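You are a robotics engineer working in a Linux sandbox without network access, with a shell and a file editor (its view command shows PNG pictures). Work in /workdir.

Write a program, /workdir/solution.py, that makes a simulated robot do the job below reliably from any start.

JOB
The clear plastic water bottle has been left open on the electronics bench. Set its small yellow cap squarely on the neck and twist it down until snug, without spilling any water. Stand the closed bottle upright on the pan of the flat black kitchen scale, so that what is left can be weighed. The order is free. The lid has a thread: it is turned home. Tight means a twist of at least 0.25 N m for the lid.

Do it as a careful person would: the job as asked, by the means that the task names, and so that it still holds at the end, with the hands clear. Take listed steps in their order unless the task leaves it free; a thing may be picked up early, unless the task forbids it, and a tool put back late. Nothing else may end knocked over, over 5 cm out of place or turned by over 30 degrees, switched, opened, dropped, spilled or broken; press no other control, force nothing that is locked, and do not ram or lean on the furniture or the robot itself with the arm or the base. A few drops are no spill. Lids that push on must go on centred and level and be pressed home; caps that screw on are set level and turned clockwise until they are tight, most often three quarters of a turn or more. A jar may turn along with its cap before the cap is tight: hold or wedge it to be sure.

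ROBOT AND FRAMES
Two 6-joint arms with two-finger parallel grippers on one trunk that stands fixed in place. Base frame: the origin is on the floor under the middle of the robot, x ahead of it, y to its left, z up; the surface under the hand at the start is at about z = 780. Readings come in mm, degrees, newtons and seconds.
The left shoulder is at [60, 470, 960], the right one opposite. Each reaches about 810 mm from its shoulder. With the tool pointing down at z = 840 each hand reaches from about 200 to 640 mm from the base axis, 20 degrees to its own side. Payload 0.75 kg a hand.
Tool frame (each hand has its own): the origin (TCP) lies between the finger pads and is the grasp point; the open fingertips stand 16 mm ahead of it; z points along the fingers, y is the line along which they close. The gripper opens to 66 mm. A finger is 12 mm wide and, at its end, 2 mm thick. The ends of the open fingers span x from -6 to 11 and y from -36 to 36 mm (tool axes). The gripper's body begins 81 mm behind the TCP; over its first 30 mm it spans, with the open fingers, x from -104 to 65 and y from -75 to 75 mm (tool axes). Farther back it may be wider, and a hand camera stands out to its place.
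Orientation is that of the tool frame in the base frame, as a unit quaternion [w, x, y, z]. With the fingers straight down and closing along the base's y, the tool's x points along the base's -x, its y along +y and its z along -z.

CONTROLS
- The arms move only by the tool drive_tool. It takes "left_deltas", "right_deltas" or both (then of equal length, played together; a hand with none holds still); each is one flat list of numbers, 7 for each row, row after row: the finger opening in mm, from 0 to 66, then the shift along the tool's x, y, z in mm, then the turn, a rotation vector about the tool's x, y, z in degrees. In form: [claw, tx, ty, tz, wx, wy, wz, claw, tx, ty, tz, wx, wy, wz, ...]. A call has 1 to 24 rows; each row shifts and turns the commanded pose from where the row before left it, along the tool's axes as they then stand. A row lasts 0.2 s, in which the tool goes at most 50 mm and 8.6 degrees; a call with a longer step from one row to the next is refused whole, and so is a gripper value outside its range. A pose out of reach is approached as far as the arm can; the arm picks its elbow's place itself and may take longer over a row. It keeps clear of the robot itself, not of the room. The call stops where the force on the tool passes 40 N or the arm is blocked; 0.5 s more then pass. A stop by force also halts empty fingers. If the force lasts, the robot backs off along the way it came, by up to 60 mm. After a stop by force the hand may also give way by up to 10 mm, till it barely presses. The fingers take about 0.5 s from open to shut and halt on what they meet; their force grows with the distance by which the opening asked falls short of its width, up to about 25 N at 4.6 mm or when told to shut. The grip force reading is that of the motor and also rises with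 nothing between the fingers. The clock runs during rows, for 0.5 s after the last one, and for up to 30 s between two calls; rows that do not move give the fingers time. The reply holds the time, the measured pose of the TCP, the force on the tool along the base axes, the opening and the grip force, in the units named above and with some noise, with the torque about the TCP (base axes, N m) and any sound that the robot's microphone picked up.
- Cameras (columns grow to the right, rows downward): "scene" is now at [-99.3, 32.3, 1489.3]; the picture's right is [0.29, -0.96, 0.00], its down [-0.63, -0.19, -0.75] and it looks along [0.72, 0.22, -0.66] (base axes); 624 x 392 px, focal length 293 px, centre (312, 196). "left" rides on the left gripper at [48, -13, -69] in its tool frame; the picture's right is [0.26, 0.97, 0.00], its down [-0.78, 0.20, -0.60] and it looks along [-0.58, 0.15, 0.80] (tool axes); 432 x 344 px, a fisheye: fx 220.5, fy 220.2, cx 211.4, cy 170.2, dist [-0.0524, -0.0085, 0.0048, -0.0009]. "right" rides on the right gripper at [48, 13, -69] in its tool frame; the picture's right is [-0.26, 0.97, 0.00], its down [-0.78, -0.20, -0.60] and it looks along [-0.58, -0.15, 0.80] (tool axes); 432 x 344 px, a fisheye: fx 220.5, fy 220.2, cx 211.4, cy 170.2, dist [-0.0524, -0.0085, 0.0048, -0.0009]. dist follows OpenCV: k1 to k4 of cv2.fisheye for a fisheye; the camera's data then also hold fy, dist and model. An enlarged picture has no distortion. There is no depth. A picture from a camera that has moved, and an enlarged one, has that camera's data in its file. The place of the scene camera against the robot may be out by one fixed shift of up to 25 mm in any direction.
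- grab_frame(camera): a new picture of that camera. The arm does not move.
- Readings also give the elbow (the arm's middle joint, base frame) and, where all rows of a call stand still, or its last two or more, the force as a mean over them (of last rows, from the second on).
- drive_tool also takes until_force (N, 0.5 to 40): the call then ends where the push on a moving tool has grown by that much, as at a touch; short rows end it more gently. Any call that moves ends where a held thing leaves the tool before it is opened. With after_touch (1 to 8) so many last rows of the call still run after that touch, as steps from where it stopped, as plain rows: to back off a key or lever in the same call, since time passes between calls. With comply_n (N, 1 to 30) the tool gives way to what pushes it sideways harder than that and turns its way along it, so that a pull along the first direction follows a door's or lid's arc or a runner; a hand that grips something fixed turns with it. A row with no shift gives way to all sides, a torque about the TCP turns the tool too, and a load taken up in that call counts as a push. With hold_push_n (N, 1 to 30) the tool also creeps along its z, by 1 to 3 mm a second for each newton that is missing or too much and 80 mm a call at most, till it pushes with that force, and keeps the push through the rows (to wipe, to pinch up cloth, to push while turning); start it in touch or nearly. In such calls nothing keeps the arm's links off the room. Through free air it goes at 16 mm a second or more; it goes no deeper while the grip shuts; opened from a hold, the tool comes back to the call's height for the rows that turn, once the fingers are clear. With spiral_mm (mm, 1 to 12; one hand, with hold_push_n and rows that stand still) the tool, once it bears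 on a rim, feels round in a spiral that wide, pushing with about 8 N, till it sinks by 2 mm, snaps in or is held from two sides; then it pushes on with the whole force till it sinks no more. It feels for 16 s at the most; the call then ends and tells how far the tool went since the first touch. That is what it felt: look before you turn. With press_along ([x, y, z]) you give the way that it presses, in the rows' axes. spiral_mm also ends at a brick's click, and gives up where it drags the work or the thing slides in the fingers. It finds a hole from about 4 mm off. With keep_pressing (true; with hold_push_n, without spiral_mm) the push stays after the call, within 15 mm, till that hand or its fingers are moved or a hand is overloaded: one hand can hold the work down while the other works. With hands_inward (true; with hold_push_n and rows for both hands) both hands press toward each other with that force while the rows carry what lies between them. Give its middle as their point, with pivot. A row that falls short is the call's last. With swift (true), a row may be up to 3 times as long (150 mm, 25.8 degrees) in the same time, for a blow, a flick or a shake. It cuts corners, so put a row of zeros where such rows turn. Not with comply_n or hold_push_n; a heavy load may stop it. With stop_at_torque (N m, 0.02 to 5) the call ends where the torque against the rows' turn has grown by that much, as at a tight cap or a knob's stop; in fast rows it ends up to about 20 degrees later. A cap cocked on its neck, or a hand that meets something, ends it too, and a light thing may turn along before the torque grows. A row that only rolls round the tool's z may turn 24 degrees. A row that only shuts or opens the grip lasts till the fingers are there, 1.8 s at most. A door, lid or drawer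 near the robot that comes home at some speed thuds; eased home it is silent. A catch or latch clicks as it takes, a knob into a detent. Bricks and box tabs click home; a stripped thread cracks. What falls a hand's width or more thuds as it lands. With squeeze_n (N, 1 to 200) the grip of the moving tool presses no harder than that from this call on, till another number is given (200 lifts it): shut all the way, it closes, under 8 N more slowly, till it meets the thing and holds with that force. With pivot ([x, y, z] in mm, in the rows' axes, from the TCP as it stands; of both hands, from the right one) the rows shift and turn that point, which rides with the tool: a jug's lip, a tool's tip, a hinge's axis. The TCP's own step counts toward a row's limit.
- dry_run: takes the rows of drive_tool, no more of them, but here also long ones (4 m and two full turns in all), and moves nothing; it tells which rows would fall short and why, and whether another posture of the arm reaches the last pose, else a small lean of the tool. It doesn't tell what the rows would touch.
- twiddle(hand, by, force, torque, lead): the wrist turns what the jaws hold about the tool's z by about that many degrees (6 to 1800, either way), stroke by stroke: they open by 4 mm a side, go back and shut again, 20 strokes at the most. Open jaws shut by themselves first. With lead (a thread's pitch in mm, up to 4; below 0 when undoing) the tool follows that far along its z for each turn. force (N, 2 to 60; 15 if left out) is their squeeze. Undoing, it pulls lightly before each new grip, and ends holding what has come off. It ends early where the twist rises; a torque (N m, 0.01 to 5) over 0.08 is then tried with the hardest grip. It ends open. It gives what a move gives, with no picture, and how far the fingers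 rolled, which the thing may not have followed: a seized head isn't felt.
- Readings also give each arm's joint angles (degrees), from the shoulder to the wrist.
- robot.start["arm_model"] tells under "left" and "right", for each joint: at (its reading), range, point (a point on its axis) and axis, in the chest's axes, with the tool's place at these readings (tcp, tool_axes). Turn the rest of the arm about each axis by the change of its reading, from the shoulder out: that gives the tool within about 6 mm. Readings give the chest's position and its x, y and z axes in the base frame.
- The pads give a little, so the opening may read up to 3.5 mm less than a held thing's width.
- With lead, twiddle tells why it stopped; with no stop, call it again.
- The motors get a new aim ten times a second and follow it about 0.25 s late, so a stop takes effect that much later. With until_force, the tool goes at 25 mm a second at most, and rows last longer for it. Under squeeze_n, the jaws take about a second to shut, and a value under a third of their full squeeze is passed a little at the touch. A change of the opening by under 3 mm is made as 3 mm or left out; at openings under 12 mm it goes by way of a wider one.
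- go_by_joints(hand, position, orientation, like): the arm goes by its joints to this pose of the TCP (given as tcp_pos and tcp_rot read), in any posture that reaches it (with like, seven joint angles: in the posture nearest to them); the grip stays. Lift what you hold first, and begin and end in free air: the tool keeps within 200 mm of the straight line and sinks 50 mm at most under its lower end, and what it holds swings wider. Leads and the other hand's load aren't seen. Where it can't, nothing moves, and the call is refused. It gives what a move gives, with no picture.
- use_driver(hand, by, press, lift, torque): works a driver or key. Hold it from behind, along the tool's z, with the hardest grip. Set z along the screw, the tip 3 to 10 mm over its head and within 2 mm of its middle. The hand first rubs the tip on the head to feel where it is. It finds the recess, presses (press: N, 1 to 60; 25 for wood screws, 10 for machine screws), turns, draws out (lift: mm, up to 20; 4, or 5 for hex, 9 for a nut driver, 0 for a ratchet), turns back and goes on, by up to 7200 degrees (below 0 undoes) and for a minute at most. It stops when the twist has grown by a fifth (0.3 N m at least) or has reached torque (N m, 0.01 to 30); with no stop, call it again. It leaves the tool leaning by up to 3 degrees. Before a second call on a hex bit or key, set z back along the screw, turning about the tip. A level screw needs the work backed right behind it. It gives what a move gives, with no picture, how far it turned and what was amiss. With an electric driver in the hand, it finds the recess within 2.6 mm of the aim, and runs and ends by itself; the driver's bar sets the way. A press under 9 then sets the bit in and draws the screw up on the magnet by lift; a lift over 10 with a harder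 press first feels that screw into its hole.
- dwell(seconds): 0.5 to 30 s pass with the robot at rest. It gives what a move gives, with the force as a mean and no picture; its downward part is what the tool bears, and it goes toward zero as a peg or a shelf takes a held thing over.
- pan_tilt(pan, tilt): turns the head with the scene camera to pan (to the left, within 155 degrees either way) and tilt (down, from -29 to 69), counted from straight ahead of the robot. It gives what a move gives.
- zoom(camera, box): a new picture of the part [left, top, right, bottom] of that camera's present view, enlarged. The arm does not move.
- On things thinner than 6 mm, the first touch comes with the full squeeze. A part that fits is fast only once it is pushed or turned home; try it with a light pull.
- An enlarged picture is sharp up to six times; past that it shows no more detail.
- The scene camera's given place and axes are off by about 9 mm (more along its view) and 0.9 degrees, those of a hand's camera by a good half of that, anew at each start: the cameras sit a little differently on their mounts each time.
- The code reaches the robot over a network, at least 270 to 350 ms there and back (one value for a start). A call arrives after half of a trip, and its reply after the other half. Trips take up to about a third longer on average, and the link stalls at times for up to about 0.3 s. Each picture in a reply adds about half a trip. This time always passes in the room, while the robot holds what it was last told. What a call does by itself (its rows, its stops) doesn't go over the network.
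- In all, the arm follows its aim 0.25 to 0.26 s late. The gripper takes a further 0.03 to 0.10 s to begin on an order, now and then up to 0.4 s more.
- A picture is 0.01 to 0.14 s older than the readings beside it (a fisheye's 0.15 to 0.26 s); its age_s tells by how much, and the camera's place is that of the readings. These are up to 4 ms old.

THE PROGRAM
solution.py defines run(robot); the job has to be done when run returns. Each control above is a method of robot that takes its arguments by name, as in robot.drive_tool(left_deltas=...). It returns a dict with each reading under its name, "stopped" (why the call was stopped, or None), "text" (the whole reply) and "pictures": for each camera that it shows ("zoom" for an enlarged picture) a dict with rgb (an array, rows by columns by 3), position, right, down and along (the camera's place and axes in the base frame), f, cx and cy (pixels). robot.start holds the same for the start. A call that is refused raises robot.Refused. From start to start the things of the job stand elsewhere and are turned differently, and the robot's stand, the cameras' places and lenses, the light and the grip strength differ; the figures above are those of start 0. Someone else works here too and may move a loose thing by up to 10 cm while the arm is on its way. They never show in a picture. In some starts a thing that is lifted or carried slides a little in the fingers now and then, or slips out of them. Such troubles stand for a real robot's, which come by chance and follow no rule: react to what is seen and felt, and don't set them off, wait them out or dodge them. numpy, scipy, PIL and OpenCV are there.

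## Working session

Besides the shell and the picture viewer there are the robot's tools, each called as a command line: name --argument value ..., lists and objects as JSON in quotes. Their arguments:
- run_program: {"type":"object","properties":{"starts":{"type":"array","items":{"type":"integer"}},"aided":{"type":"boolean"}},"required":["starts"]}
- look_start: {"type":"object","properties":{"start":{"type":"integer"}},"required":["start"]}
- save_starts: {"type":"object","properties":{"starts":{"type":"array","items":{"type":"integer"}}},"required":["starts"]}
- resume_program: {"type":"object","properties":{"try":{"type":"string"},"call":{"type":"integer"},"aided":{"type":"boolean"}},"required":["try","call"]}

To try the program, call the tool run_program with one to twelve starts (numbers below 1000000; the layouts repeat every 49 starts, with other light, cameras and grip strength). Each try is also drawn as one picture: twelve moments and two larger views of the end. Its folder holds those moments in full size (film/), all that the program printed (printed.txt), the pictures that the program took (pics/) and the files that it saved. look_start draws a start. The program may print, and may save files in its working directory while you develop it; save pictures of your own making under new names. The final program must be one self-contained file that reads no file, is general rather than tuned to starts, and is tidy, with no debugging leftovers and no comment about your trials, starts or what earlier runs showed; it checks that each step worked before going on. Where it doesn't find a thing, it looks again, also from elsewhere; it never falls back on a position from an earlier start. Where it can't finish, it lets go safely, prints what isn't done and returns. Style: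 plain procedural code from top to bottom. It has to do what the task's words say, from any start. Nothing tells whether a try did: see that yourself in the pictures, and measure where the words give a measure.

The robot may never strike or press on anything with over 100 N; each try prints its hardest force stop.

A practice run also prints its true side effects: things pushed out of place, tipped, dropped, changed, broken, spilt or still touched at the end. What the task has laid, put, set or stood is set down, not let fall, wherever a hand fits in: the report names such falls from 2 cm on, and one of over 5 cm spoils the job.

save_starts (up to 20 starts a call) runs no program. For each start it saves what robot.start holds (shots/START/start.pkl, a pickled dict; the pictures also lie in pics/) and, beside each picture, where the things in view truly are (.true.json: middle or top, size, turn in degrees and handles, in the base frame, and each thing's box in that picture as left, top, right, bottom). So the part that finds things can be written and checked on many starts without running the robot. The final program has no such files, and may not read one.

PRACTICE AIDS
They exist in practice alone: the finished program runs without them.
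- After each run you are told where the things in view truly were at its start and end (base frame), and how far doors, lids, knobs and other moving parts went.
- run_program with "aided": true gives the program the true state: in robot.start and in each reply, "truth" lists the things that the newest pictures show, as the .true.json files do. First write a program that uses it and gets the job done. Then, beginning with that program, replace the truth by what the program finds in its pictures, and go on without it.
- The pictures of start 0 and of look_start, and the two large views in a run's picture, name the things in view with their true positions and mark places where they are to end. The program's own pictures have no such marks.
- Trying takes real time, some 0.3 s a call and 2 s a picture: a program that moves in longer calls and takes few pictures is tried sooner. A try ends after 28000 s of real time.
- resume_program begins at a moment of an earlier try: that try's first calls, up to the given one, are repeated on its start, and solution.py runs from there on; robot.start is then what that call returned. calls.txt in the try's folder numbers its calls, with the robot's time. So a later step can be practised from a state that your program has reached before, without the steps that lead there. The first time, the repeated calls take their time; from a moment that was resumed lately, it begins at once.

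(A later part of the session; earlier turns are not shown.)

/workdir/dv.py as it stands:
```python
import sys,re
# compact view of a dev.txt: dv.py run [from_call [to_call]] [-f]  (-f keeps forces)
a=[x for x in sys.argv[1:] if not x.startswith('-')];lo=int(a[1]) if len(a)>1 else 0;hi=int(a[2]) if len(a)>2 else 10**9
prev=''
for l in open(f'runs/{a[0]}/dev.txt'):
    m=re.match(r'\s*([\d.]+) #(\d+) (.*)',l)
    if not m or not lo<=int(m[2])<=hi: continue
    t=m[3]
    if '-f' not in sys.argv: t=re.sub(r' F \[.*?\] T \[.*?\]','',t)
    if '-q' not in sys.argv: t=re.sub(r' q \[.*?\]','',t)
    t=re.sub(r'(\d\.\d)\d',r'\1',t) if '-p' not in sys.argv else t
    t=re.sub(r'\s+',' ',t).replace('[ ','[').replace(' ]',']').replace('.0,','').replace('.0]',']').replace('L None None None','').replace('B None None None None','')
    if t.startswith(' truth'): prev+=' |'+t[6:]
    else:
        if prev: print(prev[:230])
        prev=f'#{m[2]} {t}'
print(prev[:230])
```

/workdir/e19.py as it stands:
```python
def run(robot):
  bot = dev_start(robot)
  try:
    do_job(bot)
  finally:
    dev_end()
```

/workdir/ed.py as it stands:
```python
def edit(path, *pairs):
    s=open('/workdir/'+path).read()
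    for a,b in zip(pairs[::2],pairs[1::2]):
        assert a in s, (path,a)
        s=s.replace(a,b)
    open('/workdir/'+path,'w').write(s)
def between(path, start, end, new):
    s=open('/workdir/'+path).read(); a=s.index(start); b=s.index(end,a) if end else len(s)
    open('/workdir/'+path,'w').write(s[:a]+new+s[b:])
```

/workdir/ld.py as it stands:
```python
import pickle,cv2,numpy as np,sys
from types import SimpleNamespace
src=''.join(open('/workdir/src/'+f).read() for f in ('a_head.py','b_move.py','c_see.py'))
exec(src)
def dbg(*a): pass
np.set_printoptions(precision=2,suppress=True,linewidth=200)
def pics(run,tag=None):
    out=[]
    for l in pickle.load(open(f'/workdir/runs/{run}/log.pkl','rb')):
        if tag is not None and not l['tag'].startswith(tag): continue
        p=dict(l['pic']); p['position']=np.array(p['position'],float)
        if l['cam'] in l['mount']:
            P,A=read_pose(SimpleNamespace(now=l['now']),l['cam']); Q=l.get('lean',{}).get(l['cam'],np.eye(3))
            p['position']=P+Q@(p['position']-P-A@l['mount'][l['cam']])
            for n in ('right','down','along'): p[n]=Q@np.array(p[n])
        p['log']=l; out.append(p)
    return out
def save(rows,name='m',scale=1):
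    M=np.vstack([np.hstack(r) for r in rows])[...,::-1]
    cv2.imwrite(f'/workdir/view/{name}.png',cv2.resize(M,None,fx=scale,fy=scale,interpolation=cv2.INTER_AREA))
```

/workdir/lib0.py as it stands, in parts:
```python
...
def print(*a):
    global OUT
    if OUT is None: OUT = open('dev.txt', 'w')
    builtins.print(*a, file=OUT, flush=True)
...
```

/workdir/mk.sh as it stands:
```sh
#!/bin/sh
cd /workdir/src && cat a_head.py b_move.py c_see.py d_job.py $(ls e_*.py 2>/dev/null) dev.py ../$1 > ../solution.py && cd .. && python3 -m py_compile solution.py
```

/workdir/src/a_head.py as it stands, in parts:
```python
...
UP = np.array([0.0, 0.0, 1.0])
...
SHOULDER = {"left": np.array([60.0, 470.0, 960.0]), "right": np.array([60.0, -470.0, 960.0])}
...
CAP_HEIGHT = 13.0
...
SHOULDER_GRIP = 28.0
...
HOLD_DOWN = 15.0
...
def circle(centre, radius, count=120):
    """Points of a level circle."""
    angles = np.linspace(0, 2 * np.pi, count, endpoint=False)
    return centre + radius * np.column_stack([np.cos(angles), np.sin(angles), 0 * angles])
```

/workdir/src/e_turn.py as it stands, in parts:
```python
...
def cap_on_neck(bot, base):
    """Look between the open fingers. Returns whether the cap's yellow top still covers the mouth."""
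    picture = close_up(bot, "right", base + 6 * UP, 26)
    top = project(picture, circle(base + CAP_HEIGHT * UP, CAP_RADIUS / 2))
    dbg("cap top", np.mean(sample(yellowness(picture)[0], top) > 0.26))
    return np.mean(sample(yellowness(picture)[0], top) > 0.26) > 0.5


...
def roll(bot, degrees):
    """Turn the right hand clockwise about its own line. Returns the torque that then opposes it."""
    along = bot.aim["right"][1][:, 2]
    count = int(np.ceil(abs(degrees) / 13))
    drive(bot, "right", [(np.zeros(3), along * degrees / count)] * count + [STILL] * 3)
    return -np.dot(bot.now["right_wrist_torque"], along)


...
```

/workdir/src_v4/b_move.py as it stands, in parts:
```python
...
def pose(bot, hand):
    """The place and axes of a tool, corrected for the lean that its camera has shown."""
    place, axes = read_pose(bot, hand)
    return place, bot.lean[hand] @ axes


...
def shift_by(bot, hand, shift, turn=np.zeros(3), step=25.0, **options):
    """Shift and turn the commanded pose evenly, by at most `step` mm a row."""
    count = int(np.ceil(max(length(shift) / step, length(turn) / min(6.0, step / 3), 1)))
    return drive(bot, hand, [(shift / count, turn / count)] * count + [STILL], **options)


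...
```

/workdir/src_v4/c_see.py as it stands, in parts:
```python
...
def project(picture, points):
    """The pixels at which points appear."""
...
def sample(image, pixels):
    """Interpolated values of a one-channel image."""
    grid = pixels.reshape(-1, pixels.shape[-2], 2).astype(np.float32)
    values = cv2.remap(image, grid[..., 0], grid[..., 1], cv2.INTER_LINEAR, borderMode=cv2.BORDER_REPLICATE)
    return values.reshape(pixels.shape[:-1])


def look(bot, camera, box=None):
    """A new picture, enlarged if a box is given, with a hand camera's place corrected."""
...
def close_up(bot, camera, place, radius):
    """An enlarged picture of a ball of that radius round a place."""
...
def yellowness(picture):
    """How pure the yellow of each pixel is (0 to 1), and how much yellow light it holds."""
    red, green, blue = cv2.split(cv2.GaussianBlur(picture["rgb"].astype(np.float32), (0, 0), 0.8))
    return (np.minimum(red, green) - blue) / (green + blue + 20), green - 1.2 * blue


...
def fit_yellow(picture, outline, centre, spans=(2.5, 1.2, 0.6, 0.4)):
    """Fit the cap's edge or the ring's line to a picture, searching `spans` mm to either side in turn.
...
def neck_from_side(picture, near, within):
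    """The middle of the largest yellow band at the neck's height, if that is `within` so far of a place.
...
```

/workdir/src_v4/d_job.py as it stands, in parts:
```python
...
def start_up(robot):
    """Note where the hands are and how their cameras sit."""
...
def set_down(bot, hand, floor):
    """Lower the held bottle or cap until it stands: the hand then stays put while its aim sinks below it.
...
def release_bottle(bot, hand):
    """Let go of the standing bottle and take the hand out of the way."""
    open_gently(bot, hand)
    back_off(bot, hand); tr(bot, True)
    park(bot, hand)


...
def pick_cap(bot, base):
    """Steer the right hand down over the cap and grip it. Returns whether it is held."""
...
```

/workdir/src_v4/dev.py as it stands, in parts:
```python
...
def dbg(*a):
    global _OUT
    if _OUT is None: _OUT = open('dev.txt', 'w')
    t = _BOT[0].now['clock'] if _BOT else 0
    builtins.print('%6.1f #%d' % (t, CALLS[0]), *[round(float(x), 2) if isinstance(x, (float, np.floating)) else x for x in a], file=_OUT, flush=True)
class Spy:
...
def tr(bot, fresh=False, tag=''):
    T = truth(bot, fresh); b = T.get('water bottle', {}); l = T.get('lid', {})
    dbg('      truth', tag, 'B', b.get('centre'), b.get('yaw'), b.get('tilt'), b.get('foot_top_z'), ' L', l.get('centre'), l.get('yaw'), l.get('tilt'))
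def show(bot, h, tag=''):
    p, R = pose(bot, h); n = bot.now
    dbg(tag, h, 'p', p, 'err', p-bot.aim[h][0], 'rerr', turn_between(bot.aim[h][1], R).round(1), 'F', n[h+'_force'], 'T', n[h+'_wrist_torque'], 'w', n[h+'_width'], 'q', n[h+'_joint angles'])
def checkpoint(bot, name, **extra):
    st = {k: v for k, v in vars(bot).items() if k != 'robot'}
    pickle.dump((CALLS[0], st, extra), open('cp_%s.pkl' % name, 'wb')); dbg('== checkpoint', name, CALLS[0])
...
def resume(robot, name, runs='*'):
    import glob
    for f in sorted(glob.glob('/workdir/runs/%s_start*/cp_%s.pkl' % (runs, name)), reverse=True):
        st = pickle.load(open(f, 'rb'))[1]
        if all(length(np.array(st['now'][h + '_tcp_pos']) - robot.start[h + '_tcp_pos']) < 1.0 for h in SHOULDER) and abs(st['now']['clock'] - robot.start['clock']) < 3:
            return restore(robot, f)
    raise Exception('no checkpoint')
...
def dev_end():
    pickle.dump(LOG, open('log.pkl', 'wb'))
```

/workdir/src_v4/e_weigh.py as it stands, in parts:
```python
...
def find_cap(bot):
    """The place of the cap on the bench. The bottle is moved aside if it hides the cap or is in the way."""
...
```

```bash
cd /workdir && cat > t13.py <<'EOF'
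import re,glob,sys,numpy as np
def nums(s): return [float(x) for x in re.findall(r'-?\d+\.?\d*',s)]
for r in sys.argv[1:]:
  for d in sorted(glob.glob(f'runs/{r}_start*'),key=lambda x:int(x.split('start')[1])):
    L=open(d+'/dev.txt').read().split('\n'); out=[]
    for i,l in enumerate(L):
        m=re.search(r'#(\d+) open (left|right) .* w ([\d.]+)',l)
        if m and float(m[3])>60:
            B=lambda ls:[nums(x.split(' B ')[1].split(' L ')[0]) for x in ls if 'truth' in x and 'B None' not in x]
            after=B(L[i:i+25]); before=B(L[max(0,i-8):i])
            if len(after)<2 or len(before)<3: continue
            a,b=after[0],after[1]
            out.append('%s t%d d%d y%d'%(m[2][0],before[-3][4],np.hypot(a[0]-b[0],a[1]-b[1]),(b[3]-a[3]+180)%360-180))
    print(d.split('/')[1],' | '.join(out))
EOF
python3 t13.py 036 044; grep -n "def open_gently" -A14 src/d_job.py
```

```text
036_start21 l t0 d0 y0 | r t1 d0 y0
036_start22 l t0 d0 y0 | r t4 d7 y21
036_start23 l t0 d0 y0 | r t2 d0 y0
036_start26 l t0 d0 y0 | r t4 d0 y0
036_start27 l t1 d0 y0 | r t6 d5 y-14
036_start28 l t1 d0 y0 | r t1 d0 y0
036_start29 l t1 d0 y0 | r t2 d0 y0
036_start30 l t0 d0 y0 | r t4 d4 y-10
036_start31 l t0 d0 y0 | r t4 d5 y-13
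036_start32 l t0 d0 y0 | r t2 d0 y0
036_start33 l t0 d0 y0 | r t2 d0 y0
036_start34 l t0 d0 y0 | r t3 d0 y0
044_start5 l t0 d0 y0 | r t2 d0 y0
044_start6 l t0 d0 y0 | r t3 d0 y0
044_start13 l t1 d0 y0 | r t2 d0 y0
044_start15 l t0 d0 y0 | r t5 d30 y-76
044_start16 l t1 d0 y0 | r t3 d0 y2
044_start18 l t0 d0 y0 | r t2 d0 y0
044_start19 l t0 d0 y0 | r t8 d3 y0 | r t1 d0 y0
044_start22 l t0 d0 y0 | r t1 d0 y0 | r t3 d9 y24
044_start25 l t0 d0 y0 | r t5 d2 y-6
044_start27 l t0 d0 y0 | r t5 d7 y-24 | r t5 d5 y-14
044_start34 l t0 d0 y0 | r t3 d0 y0 | r t4 d5 y-17
044_start114 l t0 d0 y0 | r t2 d3 y9
79:def open_gently(bot, hand):
80-    """Open the fingers in stages, so that a leaning bottle rights itself; if it has left them, rise over it first."""
81-    if not holds(bot, hand):
82-        shift_by(bot, hand, MOST_SAG * UP, step=8)
83-    width = bot.now[hand + "_width"]
84-    for opening in (width + 7, width + 16, 66):
85-        set_jaws(bot, hand, min(opening, 66))
86-        if bot.capped: show(bot, hand, "open"); tr(bot, True)
87-
88-
89-def renew_grip(bot, hand, below_ring):
90-    """Let go of the standing bottle and take it anew, looking for it from afar if it has left the fingers."""
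91-    held, band = holds(bot, hand), flat(pose(bot, hand)[0]) + bot.band[2] * UP
92-    open_gently(bot, hand)
93-    if not (held and close_on_bottle(bot, hand, band, BOTTLE_STATIONS[1:], below_ring)):
```

```bash
cd /workdir && cat > /tmp/p2.py <<'EOF'
exec(open('ed.py').read())
edit('src/d_job.py',
'''def open_gently(bot, hand):''',
'''def straddle_neck(bot, hand):
    """Shift the open hand sideways until the neck is midway between its fingers, so that neither drags it."""
    for _ in range(4):
        place, axes = pose(bot, hand)
        near = place + bot.below_ring * UP
        seen = neck_from_side(close_up(bot, hand, near, 50), near, 60)
        dbg("straddle", None if seen is None else (seen - place) @ axes); tr(bot)
        if seen is None or abs((seen - place) @ axes[:, 1]) < 4:
            return
        shift_by(bot, hand, (seen - place) @ axes[:, 1] * axes[:, 1], step=3)


def open_gently(bot, hand):''',
'''        if bot.capped: show(bot, hand, "open"); tr(bot, True)
''','''        if bot.capped: show(bot, hand, "open"); tr(bot, True)
    straddle_neck(bot, hand)
''')
edit('src/d_job.py','near = place + bot.below_ring * UP','near = place + 20 * UP')
EOF
python3 /tmp/p2.py; cat > e29.py <<'EOF'
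def run(robot):
  bot, extra = resume(robot, 'hover', '044')
  try:
    set_down(bot, 'right', pose(bot, 'right')[0][2] - 25)
    release_bottle(bot, 'right'); look(bot, 'scene'); tr(bot)
  finally:
    dev_end()
EOF
./mk.sh e29.py; grep -H "checkpoint hover" runs/044_start{15,27,22,34}/dev.txt
```

```text
runs/044_start15/dev.txt: 513.5 #385 == checkpoint hover 385
runs/044_start27/dev.txt: 553.8 #424 == checkpoint hover 424
runs/044_start27/dev.txt: 630.5 #488 == checkpoint hover 488
runs/044_start22/dev.txt: 519.8 #408 == checkpoint hover 408
runs/044_start34/dev.txt: 536.9 #424 == checkpoint hover 424
```

resume_program --try "044_start15" --call 385 --aided true

```text
start 15: the program ran to its end; ended at 554 s after 27 calls; force stops 0; side effects: none; picture: runs/045_start15/film.png
truly, at the start (base frame, mm): water bottle middle [427.0, 46.0, 886.0], turned -124.0 degrees; kitchen scale pan top [675.0, -190.0, 798.0], turned -90.0 degrees; lid middle [450.0, -150.0, 786.0], turned -90.0 degrees
truly, at the end (base frame, mm): water bottle middle [683.0, -202.0, 904.0], turned -166.0 degrees; kitchen scale pan top [675.0, -190.0, 798.0], turned -90.0 degrees; propeller tray middle [577.0, 450.0, 789.0], turned -90.0 degrees; lid middle [683.0, -202.0, 1008.0], turned -16.0 degrees
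truly, parts that move: flux remover spray trigger turns from 0 (shut) to 20 (open) degrees: -0 at the start, -0 to -0 on the way, -0 at the end; pitch stick turns from 0 (shut) to 24 (open) degrees: -0 at the start, -0 to -0 on the way, -0 at the end; radio power key slides from 0 (shut) to 2 (open) mm: -0 at the start, -0 to -0 on the way, -0 at the end; throttle stick turns from 0 (shut) to 48 (open) degrees: -0 at the start, -0 to -0 on the way, -0 at the end; arming switch turns from 0 (shut) to 40 (open) degrees: -0 at the start, -0 to -0 on the way, -0 at the end
```

```bash
cd /workdir && python3 dv.py 045_start15 | cut -c1-220 | tail -12; python3 - <<'EOF'
exec(open('/workdir/ld.py').read())
P=[p for p in pics('045_start15') if p['log']['cam']=='right']
save([[cv2.resize(p['rgb'],(400,400)) for p in P]])
EOF
```

```text
#394 lower right p [703.2 -220. 995.5] err [-0.0 2.4 -12.6] rerr [-0.7 1.6 0.2] w 24.6
#395 lower right p [703.2 -220.1 995.4] err [-0.0 2.3 -8.7] rerr [-0.5 1.1 0.2] w 24.6
#396 lower right p [703.3 -220.4 995.5] err [0.0 2.0 -4.6] rerr [-0.4 0.8 0.2] w 24.6
#397 lower right p [703.6 -220.8 995.3] err [0.3 1.6 -0.8] rerr [-0.2 0.3 0.1] w 24.6
#398 lower right p [703.6 -221.2 995.3] err [0.3 1.2 3.1] rerr [-0. -0.2 0.2] w 24.6
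#399 open right p [703.8 -221.9 988.3] err [0.5 0.5 -3.8] rerr [-0.3 0.2 -0.] w 31.6 | B [682 -195 906] -166.0 4 [797 1014] L [680 -189 1009] -16.0 4
#401 open right p [704.1 -222.4 986.4] err [0.8 0.0 -5.7] rerr [-0.2 0.4 -0.1] w 40.6 | B [682 -198 905] -166.0 2 [797 1013] L [680 -195 1009] -16.0 2
#403 open right p [704.1 -222.5 985.] err [0.8 -0.0 -7.1] rerr [-0.5 0.5 -0.2] w 65.5 | B [683 -202 904] -166.0 0 [798 1011] L [683 -202 1008] -16.0 0
#405 band 2090 [700.3 -240.2 1008.8]
#405 straddle [-24.2 -15.3 -8.6] | B [683 -202 904] -166.0 0 [798 1011] L [683 -202 1008] -16.0 0
#407 band 1986 [701.5 -239.8 1010.3]
#407 straddle [-27.7 -3.2 -7.5] | B [683 -202 904] -166.0 0 [798 1011] L [683 -202 1008] -16.0 0 | B [683 -202 904] -166.0 0 [798 1011] L [683 -202 1008] -16.0 0 | B [683 -202 904] -166.0 0 [798 1011] L [683 -202 1008] -
```

View /workdir/view/m.png

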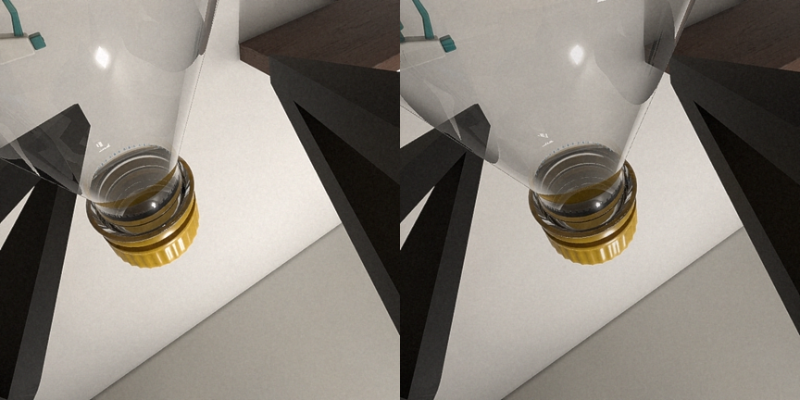

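```bash
cd /workdir && cat > e30.py <<'EOF'
def run(robot):
  spy = Spy(robot); st = dict(robot.start)
  st['pictures'] = {h: robot.grab_frame(camera=h)['pictures'][h] for h in SHOULDER}
  spy.start = st
  bot = start_up(spy); _BOT[:] = [bot]
  bot.jaw = {'left': 0, 'right': 48}; bot.below_ring = SHOULDER_GRIP; bot.band = pose(bot, 'left')[0] + 28 * UP
  try:
    roll(bot, -91)
    P, A = pose(bot, 'right'); bot.aim['right'] = P, A
    dbg('on neck', cap_on_neck(bot, P - 12 * UP))
    shift_by(bot, "left", HOLD_DOWN * UP, step=4)
    base = find_cap(bot); dbg('found', base)
    dbg('picked', pick_cap(bot, base))
    checkpoint(bot, 'picked')
  except GiveUp as e:
    dbg('GIVEUP', e)
  finally:
    dev_end()
EOF
./mk.sh e30.py
```

```text
(no output)
```

resume_program --try "039_start114" --call 237 --aided true

```text
start 114: the program ran to its end; ended at 510 s after 136 calls; force stops 0; side effects: bottle is still touched; bottle/cap is still touched; picture: runs/046_start114/film.png
truly, at the start (base frame, mm): water bottle middle [453.0, -68.0, 886.0], turned 71.0 degrees; kitchen scale pan top [675.0, -190.0, 798.0], turned -90.0 degrees; lid middle [450.0, -150.0, 786.0], turned -90.0 degrees
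truly, at the end (base frame, mm): water bottle middle [346.0, 33.0, 887.0], turned 71.0 degrees; kitchen scale pan top [675.0, -190.0, 798.0], turned -90.0 degrees; lid middle [373.0, -188.0, 787.0], turned -77.0 degrees; kitchen scale middle [657.0, -190.0, 789.0], turned -90.0 degrees; pitch stick middle [649.0, 48.0, 842.0], turned to -0.0 degrees (shut 0.0, open 24.0); throttle stick middle [641.0, 132.0, 840.0], turned to -0.0 degrees (shut 0.0, open 48.0); radio transmitter middle [649.0, 90.0, 800.0], turned -90.0 degrees; arming switch middle [676.0, 151.0, 832.0], turned to -0.0 degrees (shut 0.0, open 40.0)
truly, parts that move: kitchen scale tare button slides from 0 (shut) to 2 (open) mm: -0 at the start, -0 to -0 on the way, -0 at the end; radio power key slides from 0 (shut) to 2 (open) mm: -0 at the start, -0 to -0 on the way, -0 at the end; throttle stick turns from 0 (shut) to 48 (open) degrees: -0 at the start, -0 to -0 on the way, -0 at the end; pitch stick turns from 0 (shut) to 24 (open) degrees: -0 at the start, -0 to -0 on the way, -0 at the end; arming switch turns from 0 (shut) to 40 (open) degrees: -0 at the start, -0 to -0 on the way, -0 at the end
```

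```bash
cd /workdir && python3 dv.py 046_start114 | grep -vE "carry|lower|yellow" | cut -c1-200 | tail -42; python3 - <<'EOF'
exec(open('/workdir/ld.py').read())
P=pics('046_start114')
Q=[p for p in P if p['log']['cam']=='right'][-5:]+[p for p in P if p['log']['cam']=='scene'][2:5]
ims=[cv2.resize(p['rgb'],(320,320)) for p in Q]
save([ims[:4],ims[4:8]])
EOF
```

```text
#36 band 26 [716.3 -476.6 1580.4]
#36 straddle None | B [330 -126 886] 62.0 0 [780 993] L [373 -188 786] -77.0 180
#39 calib left [-6.8 3.5 15.1] 0.7
#39 station 70 left p [313.9 -70.1 976.4] err [2.0 -0.6 -33.] rerr [3.4 1.8 0.3] w 65.9
#40 band 2522 [333.5 -121.5 967.2] | B [330 -126 886] 62.0 0 [780 993] L [373 -188 786] -77.0 180
#40 seen [333.5 -121.5 967.2] [-9.7 11.2 -10.1]
#43 calib left [4.1 -4.6 -9.1] 0.8
#43 station 35 left p [318.1 -89.2 962.6] err [0.6 3.9 -14] rerr [1.4 1.1 0.2] w 65.9
#44 band 2037 [342.0 -128.3 973.4] | B [330 -126 886] 62.0 0 [780 993] L [373 -188 786] -77.0 180
#44 seen [342.0 -128.3 973.4] [8.5 -6.8 6.2]
#49 at bottle left p [342.2 -129. 973.8] err [-0.5 -1.1 -11.8] rerr [1. 0.9 0.] w 65.9
#51 gripped left p [341.1 -128.4 971.5] err [-1.6 -0.5 -14.1] rerr [1.4 0.9 -0.2] w 23.1 | B [330 -126 887] 62.0 0 [780 993] L [373 -188 786] -77.0 180
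#91 band 645 [360.3 26.9 979]
#91 straddle [-13.8 -2.1 24.6] | B [346 33 886] 71.0 0 [780 993] L [373 -188 786] -77.0 180
#94 calib left [0.6 -0.2 -1.6] 0.8
#94 station 70 left p [308.9 105.3 973.4] err [1.7 -1.4 -16.4] rerr [2.2 1.6 0.1] w 65.9
#95 band 1580 [359.3 30.3 971.2] | B [346 33 886] 71.0 0 [780 993] L [373 -188 786] -77.0 180
#95 seen [359.3 30.3 971.2] [10.0 -17.4 -2.2]
#98 calib left [0.0 0.2 -0.2] 0.8
#98 station 35 left p [339.2 58.9 965.2] err [-1.3 1.1 -9.4] rerr [1.4 1.1 -0.] w 65.9
#99 band 2303 [358.6 30.5 974.4] | B [346 33 886] 71.0 0 [780 993] L [373 -188 786] -77.0 180
#99 seen [358.6 30.5 974.4] [-0.6 0.1 3.2]
#106 at bottle left p [359.2 30.2 974.8] err [-0.0 1.0 -10.2] rerr [1.2 1.1 0.1] w 65.9
#108 gripped left p [358.7 29.6 974.3] err [-0.5 0.4 -10.7] rerr [1.3 1. 0.1] w 22.7 | B [346 33 887] 71.0 0 [780 993] L [373 -188 786] -77.0 180
#109 found [362.4 -194.1 780.]
#112 station 160 right p [339.2 -214.3 937.5] err [1.6 2.3 6.1] rerr [0.8 -0.2 0.] w 65.9
#113 calib right [8.7 0.9 -2.1] 0.9
#114 pick_out cap_outline 7430 [380.4 -177.5 780.3] [379.6 -178.2 782.2] 0.8 | B [346 33 887] 71.0 0 [780 993] L [373 -188 786] -77.0 180
#114 seen [379.6 -178.2 782.2] [17.1 15.9 2.2] room 167.5
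#115 station 75 right p [378. -178.7 860.] err [-1.3 0.6 8.8] rerr [0.7 -0.3 0.2] w 65.9
#116 pick_out cap_outline 21398 [377.5 -180.5 778.3] [377.1 -180.5 779.2] 0.6 | B [346 33 887] 71.0 0 [780 993] L [373 -188 786] -77.0 180
#116 seen [377.1 -180.5 779.2] [-2.4 -2.3 -3] room 167.6
#118 station 42 right p [378.5 -178.1 820.5] err [2.6 6.5 12.8] rerr [1.4 -1.1 0.3] w 65.9
#119 pick_out cap_outline 37073 [375.5 -181.5 779.2] [375.5 -181.3 778.8] 0.4
#120 pick_out cap_outline 905 [374.9 -182.0 782.2] [374.7 -182.0 780.8] 0.8 | B [346 33 887] 71.0 0 [780 993] L [373 -188 786] -77.0 180
#120 seen [374.7 -182.0 780.8] [-2.4 -1.5 1.5] room 166.7
#123 low right p [376.5 -181. 806.9] err [3.0 5.9 11.7] rerr [1.4 -1.1 0.3] w 50.0
#131 low right p [375.4 -179.8 797.9] err [-0.5 4.0 7.4] rerr [1. -0.6 0.3] w 50.0
#131 cap in tool [2.5 -0.5 17.9] bench 780.0
#133 gripped right p [376.5 -178.9 798.5] err [0.5 4.9 8] rerr [1.1 -0.5 0.4] w 30.7 | B [346 33 887] 71.0 0 [780 993] L [373 -188 787] -77.0 180
#134 picked True
#134 == checkpoint picked 134
```

View /workdir/view/m.png

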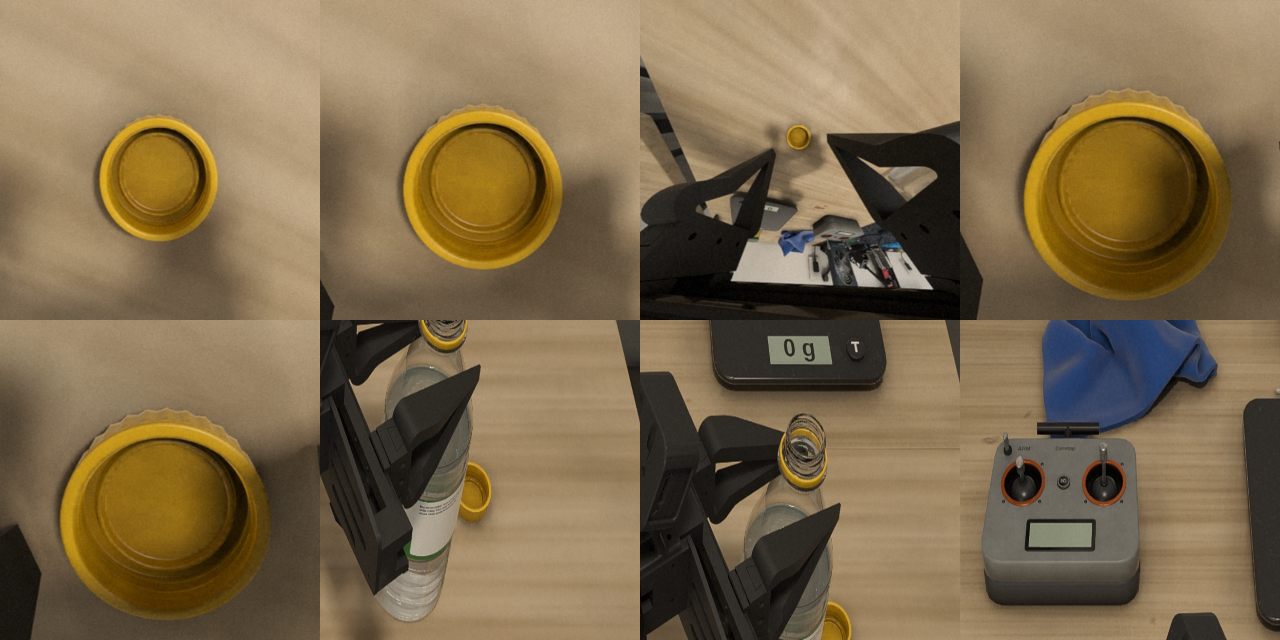

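```bash
cd /workdir && cat > t14.py <<'EOF'
exec(open('/workdir/ld.py').read())
import glob,re
def hollow(picture, base):
    light = yellowness(picture)[1]
    rings = [sample(light, project(picture, circle(base + CAP_HEIGHT * UP, r))) for r in (10,11,12,13,14)]
    return np.array([np.median(r) for r in rings]), np.median(np.min(rings[:3],0)/np.max(rings[3:],0))
for d in sorted(glob.glob('runs/046_start*')+glob.glob('runs/044_start*')+glob.glob('runs/036_start*')+glob.glob('runs/038_start*')):
    run=d.split('/')[1]; txt=open(d+'/dev.txt').read()
    calls=[int(m) for m in re.findall(r'#(\d+) low right',txt)]
    base=[ (int(m[0]),np.array([float(x) for x in m[1].split()])) for m in re.findall(r'#(\d+) seen \[([^\]]*)\] .* room',txt)]
    P={p['log']['call']:p for p in pics(run) if p['log']['cam']=='right'}
    out=[]
    for c,b in base:
        if c in P: out.append('%.2f'%hollow(P[c],b)[1])
    for c in calls:
        k=[k for k in (c,c+1) if k in P]
        if k:
            b=[b for cc,b in base if cc<c][-1]; b,s=fit_yellow(P[k[-1]],cap_outline,b); out.append('L%.2f'%hollow(P[k[-1]],b)[1])
    print(run,' '.join(out))
EOF
python3 t14.py
```

```text
036_start21 1.01 1.02 1.02 L0.98 L0.99
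036_start22 1.01 1.03 1.02 L1.01 L1.01
036_start23 0.99 1.00 1.02 L0.97 L0.99
036_start26 1.01 1.01 1.02 L0.95 L0.97
036_start27 0.99 0.98 1.04 L0.95 L0.92
036_start28 0.98 1.01 0.99 L0.95 L0.99
036_start29 0.99 1.01 1.00 L1.01 L1.03
036_start30 1.00 0.99 1.01 L0.95 L0.93
036_start31 0.99 1.00 1.02 L0.97 L0.96
036_start32 0.98 1.01 1.01 L0.99 L0.98
036_start33 0.99 0.99 1.01 L0.93 L0.93
036_start34 0.97 1.01 0.98 L0.93 L0.90
038_start0 1.00 1.01 0.99 L0.94 L0.94
038_start15 0.92 1.02 1.01 L0.93 L0.89
038_start22 1.01 1.03 1.02 L0.99 L1.01
038_start26 1.01 0.98 0.97 1.00 1.03 1.02 L0.97 L1.03 L1.00 L0.96
038_start27 0.99 0.99 1.04 L0.95 L0.94
038_start3 1.00 1.01 0.99 L1.00 L1.00
038_start33 0.99 1.01 1.02 L0.93 L0.94
038_start35 1.01 0.99 1.02 L0.94 L0.95
038_start36 1.00 1.02 1.02 L1.07 L1.03
038_start38 1.00 1.00 1.00 L1.03 L1.02
038_start39 1.00 1.01 1.02 L0.96 L1.00
038_start7 1.01 1.02 1.01 L0.93 L0.96
044_start114 1.00 1.00 1.01 L0.99 L1.01
044_start13 1.00 1.01 0.99 L0.96 L1.01
044_start15 0.92 1.01 1.03 L0.92 L0.87
044_start16 1.00 1.00 1.00 L1.01 L1.01
044_start18 1.00 1.00 1.00 L0.92 L0.92
044_start19 1.00 1.00 0.99 L0.94 L0.94
044_start22 1.01 1.04 1.03 L0.99 L1.01
044_start25 0.97 0.99 0.95 L0.90 L0.91
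044_start27 1.00 0.99 1.04 L0.96 L0.94
044_start34 0.98 1.01 0.99 L0.93 L0.91
044_start5 1.00 1.02 1.00 L0.96 L0.98
044_start6 0.98 1.00 1.00 L1.05 L0.98
046_start114 0.83 0.70 0.96 L0.89 L0.98
```

```bash
cd /workdir && cat > /tmp/p.py <<'EOF'
s=open('/workdir/t14.py').read()
a=s.index('def hollow'); b=s.index('for d in')
s=s[:a]+'''def hollow(picture, base):
    light = yellowness(picture)[1]
    rings = np.array([sample(light, project(picture, circle(base + CAP_HEIGHT * UP, r))) for r in np.arange(8, 14.6, 0.5)])
    brighter_outside = np.maximum.accumulate(rings[::-1])[::-1]
    return 0, np.percentile((rings / brighter_outside.clip(1))[:10].min(0), 30)
'''+s[b:]
open('/workdir/t14.py','w').write(s)
EOF
python3 /tmp/p.py; python3 t14.py
```

```text
036_start21 0.97 0.94 0.96 L0.91 L0.93
036_start22 0.96 0.97 0.97 L0.94 L0.94
036_start23 0.93 0.94 0.93 L0.87 L0.89
036_start26 0.95 0.94 0.91 L0.86 L0.85
036_start27 0.95 0.93 0.94 L0.86 L0.84
036_start28 0.91 0.90 0.88 L0.86 L0.85
036_start29 0.95 0.94 0.94 L0.90 L0.90
036_start30 0.94 0.95 0.93 L0.87 L0.85
036_start31 0.95 0.94 0.92 L0.89 L0.86
036_start32 0.96 0.96 0.97 L0.93 L0.94
036_start33 0.96 0.93 0.93 L0.88 L0.88
036_start34 0.92 0.93 0.91 L0.84 L0.82
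038_start0 0.96 0.92 0.92 L0.88 L0.86
038_start15 0.83 0.92 0.93 L0.85 L0.80
038_start22 0.96 0.96 0.97 L0.93 L0.94
038_start26 0.94 0.88 0.90 0.95 0.94 0.91 L0.88 L0.87 L0.86 L0.85
038_start27 0.96 0.94 0.94 L0.87 L0.85
038_start3 0.97 0.96 0.92 L0.92 L0.92
038_start33 0.96 0.94 0.93 L0.87 L0.88
038_start35 0.96 0.89 0.92 L0.87 L0.88
038_start36 0.96 0.97 0.95 L0.92 L0.93
038_start38 0.97 0.97 0.96 L0.94 L0.94
038_start39 0.97 0.95 0.95 L0.89 L0.91
038_start7 0.97 0.96 0.93 L0.88 L0.88
044_start114 0.97 0.96 0.95 L0.94 L0.95
044_start13 0.97 0.96 0.95 L0.89 L0.92
044_start15 0.82 0.92 0.91 L0.84 L0.78
044_start16 0.96 0.96 0.95 L0.91 L0.93
044_start18 0.96 0.93 0.91 L0.88 L0.84
044_start19 0.95 0.90 0.90 L0.87 L0.86
044_start22 0.96 0.96 0.97 L0.93 L0.94
044_start25 0.91 0.93 0.90 L0.84 L0.82
044_start27 0.96 0.93 0.94 L0.89 L0.86
044_start34 0.93 0.93 0.91 L0.83 L0.83
044_start5 0.97 0.96 0.91 L0.89 L0.89
044_start6 0.90 0.94 0.94 L0.93 L0.90
046_start114 0.61 0.52 0.84 L0.58 L0.58
```

```bash
cd /workdir && ./mk.sh e19.py
```

```text
(no output)
```

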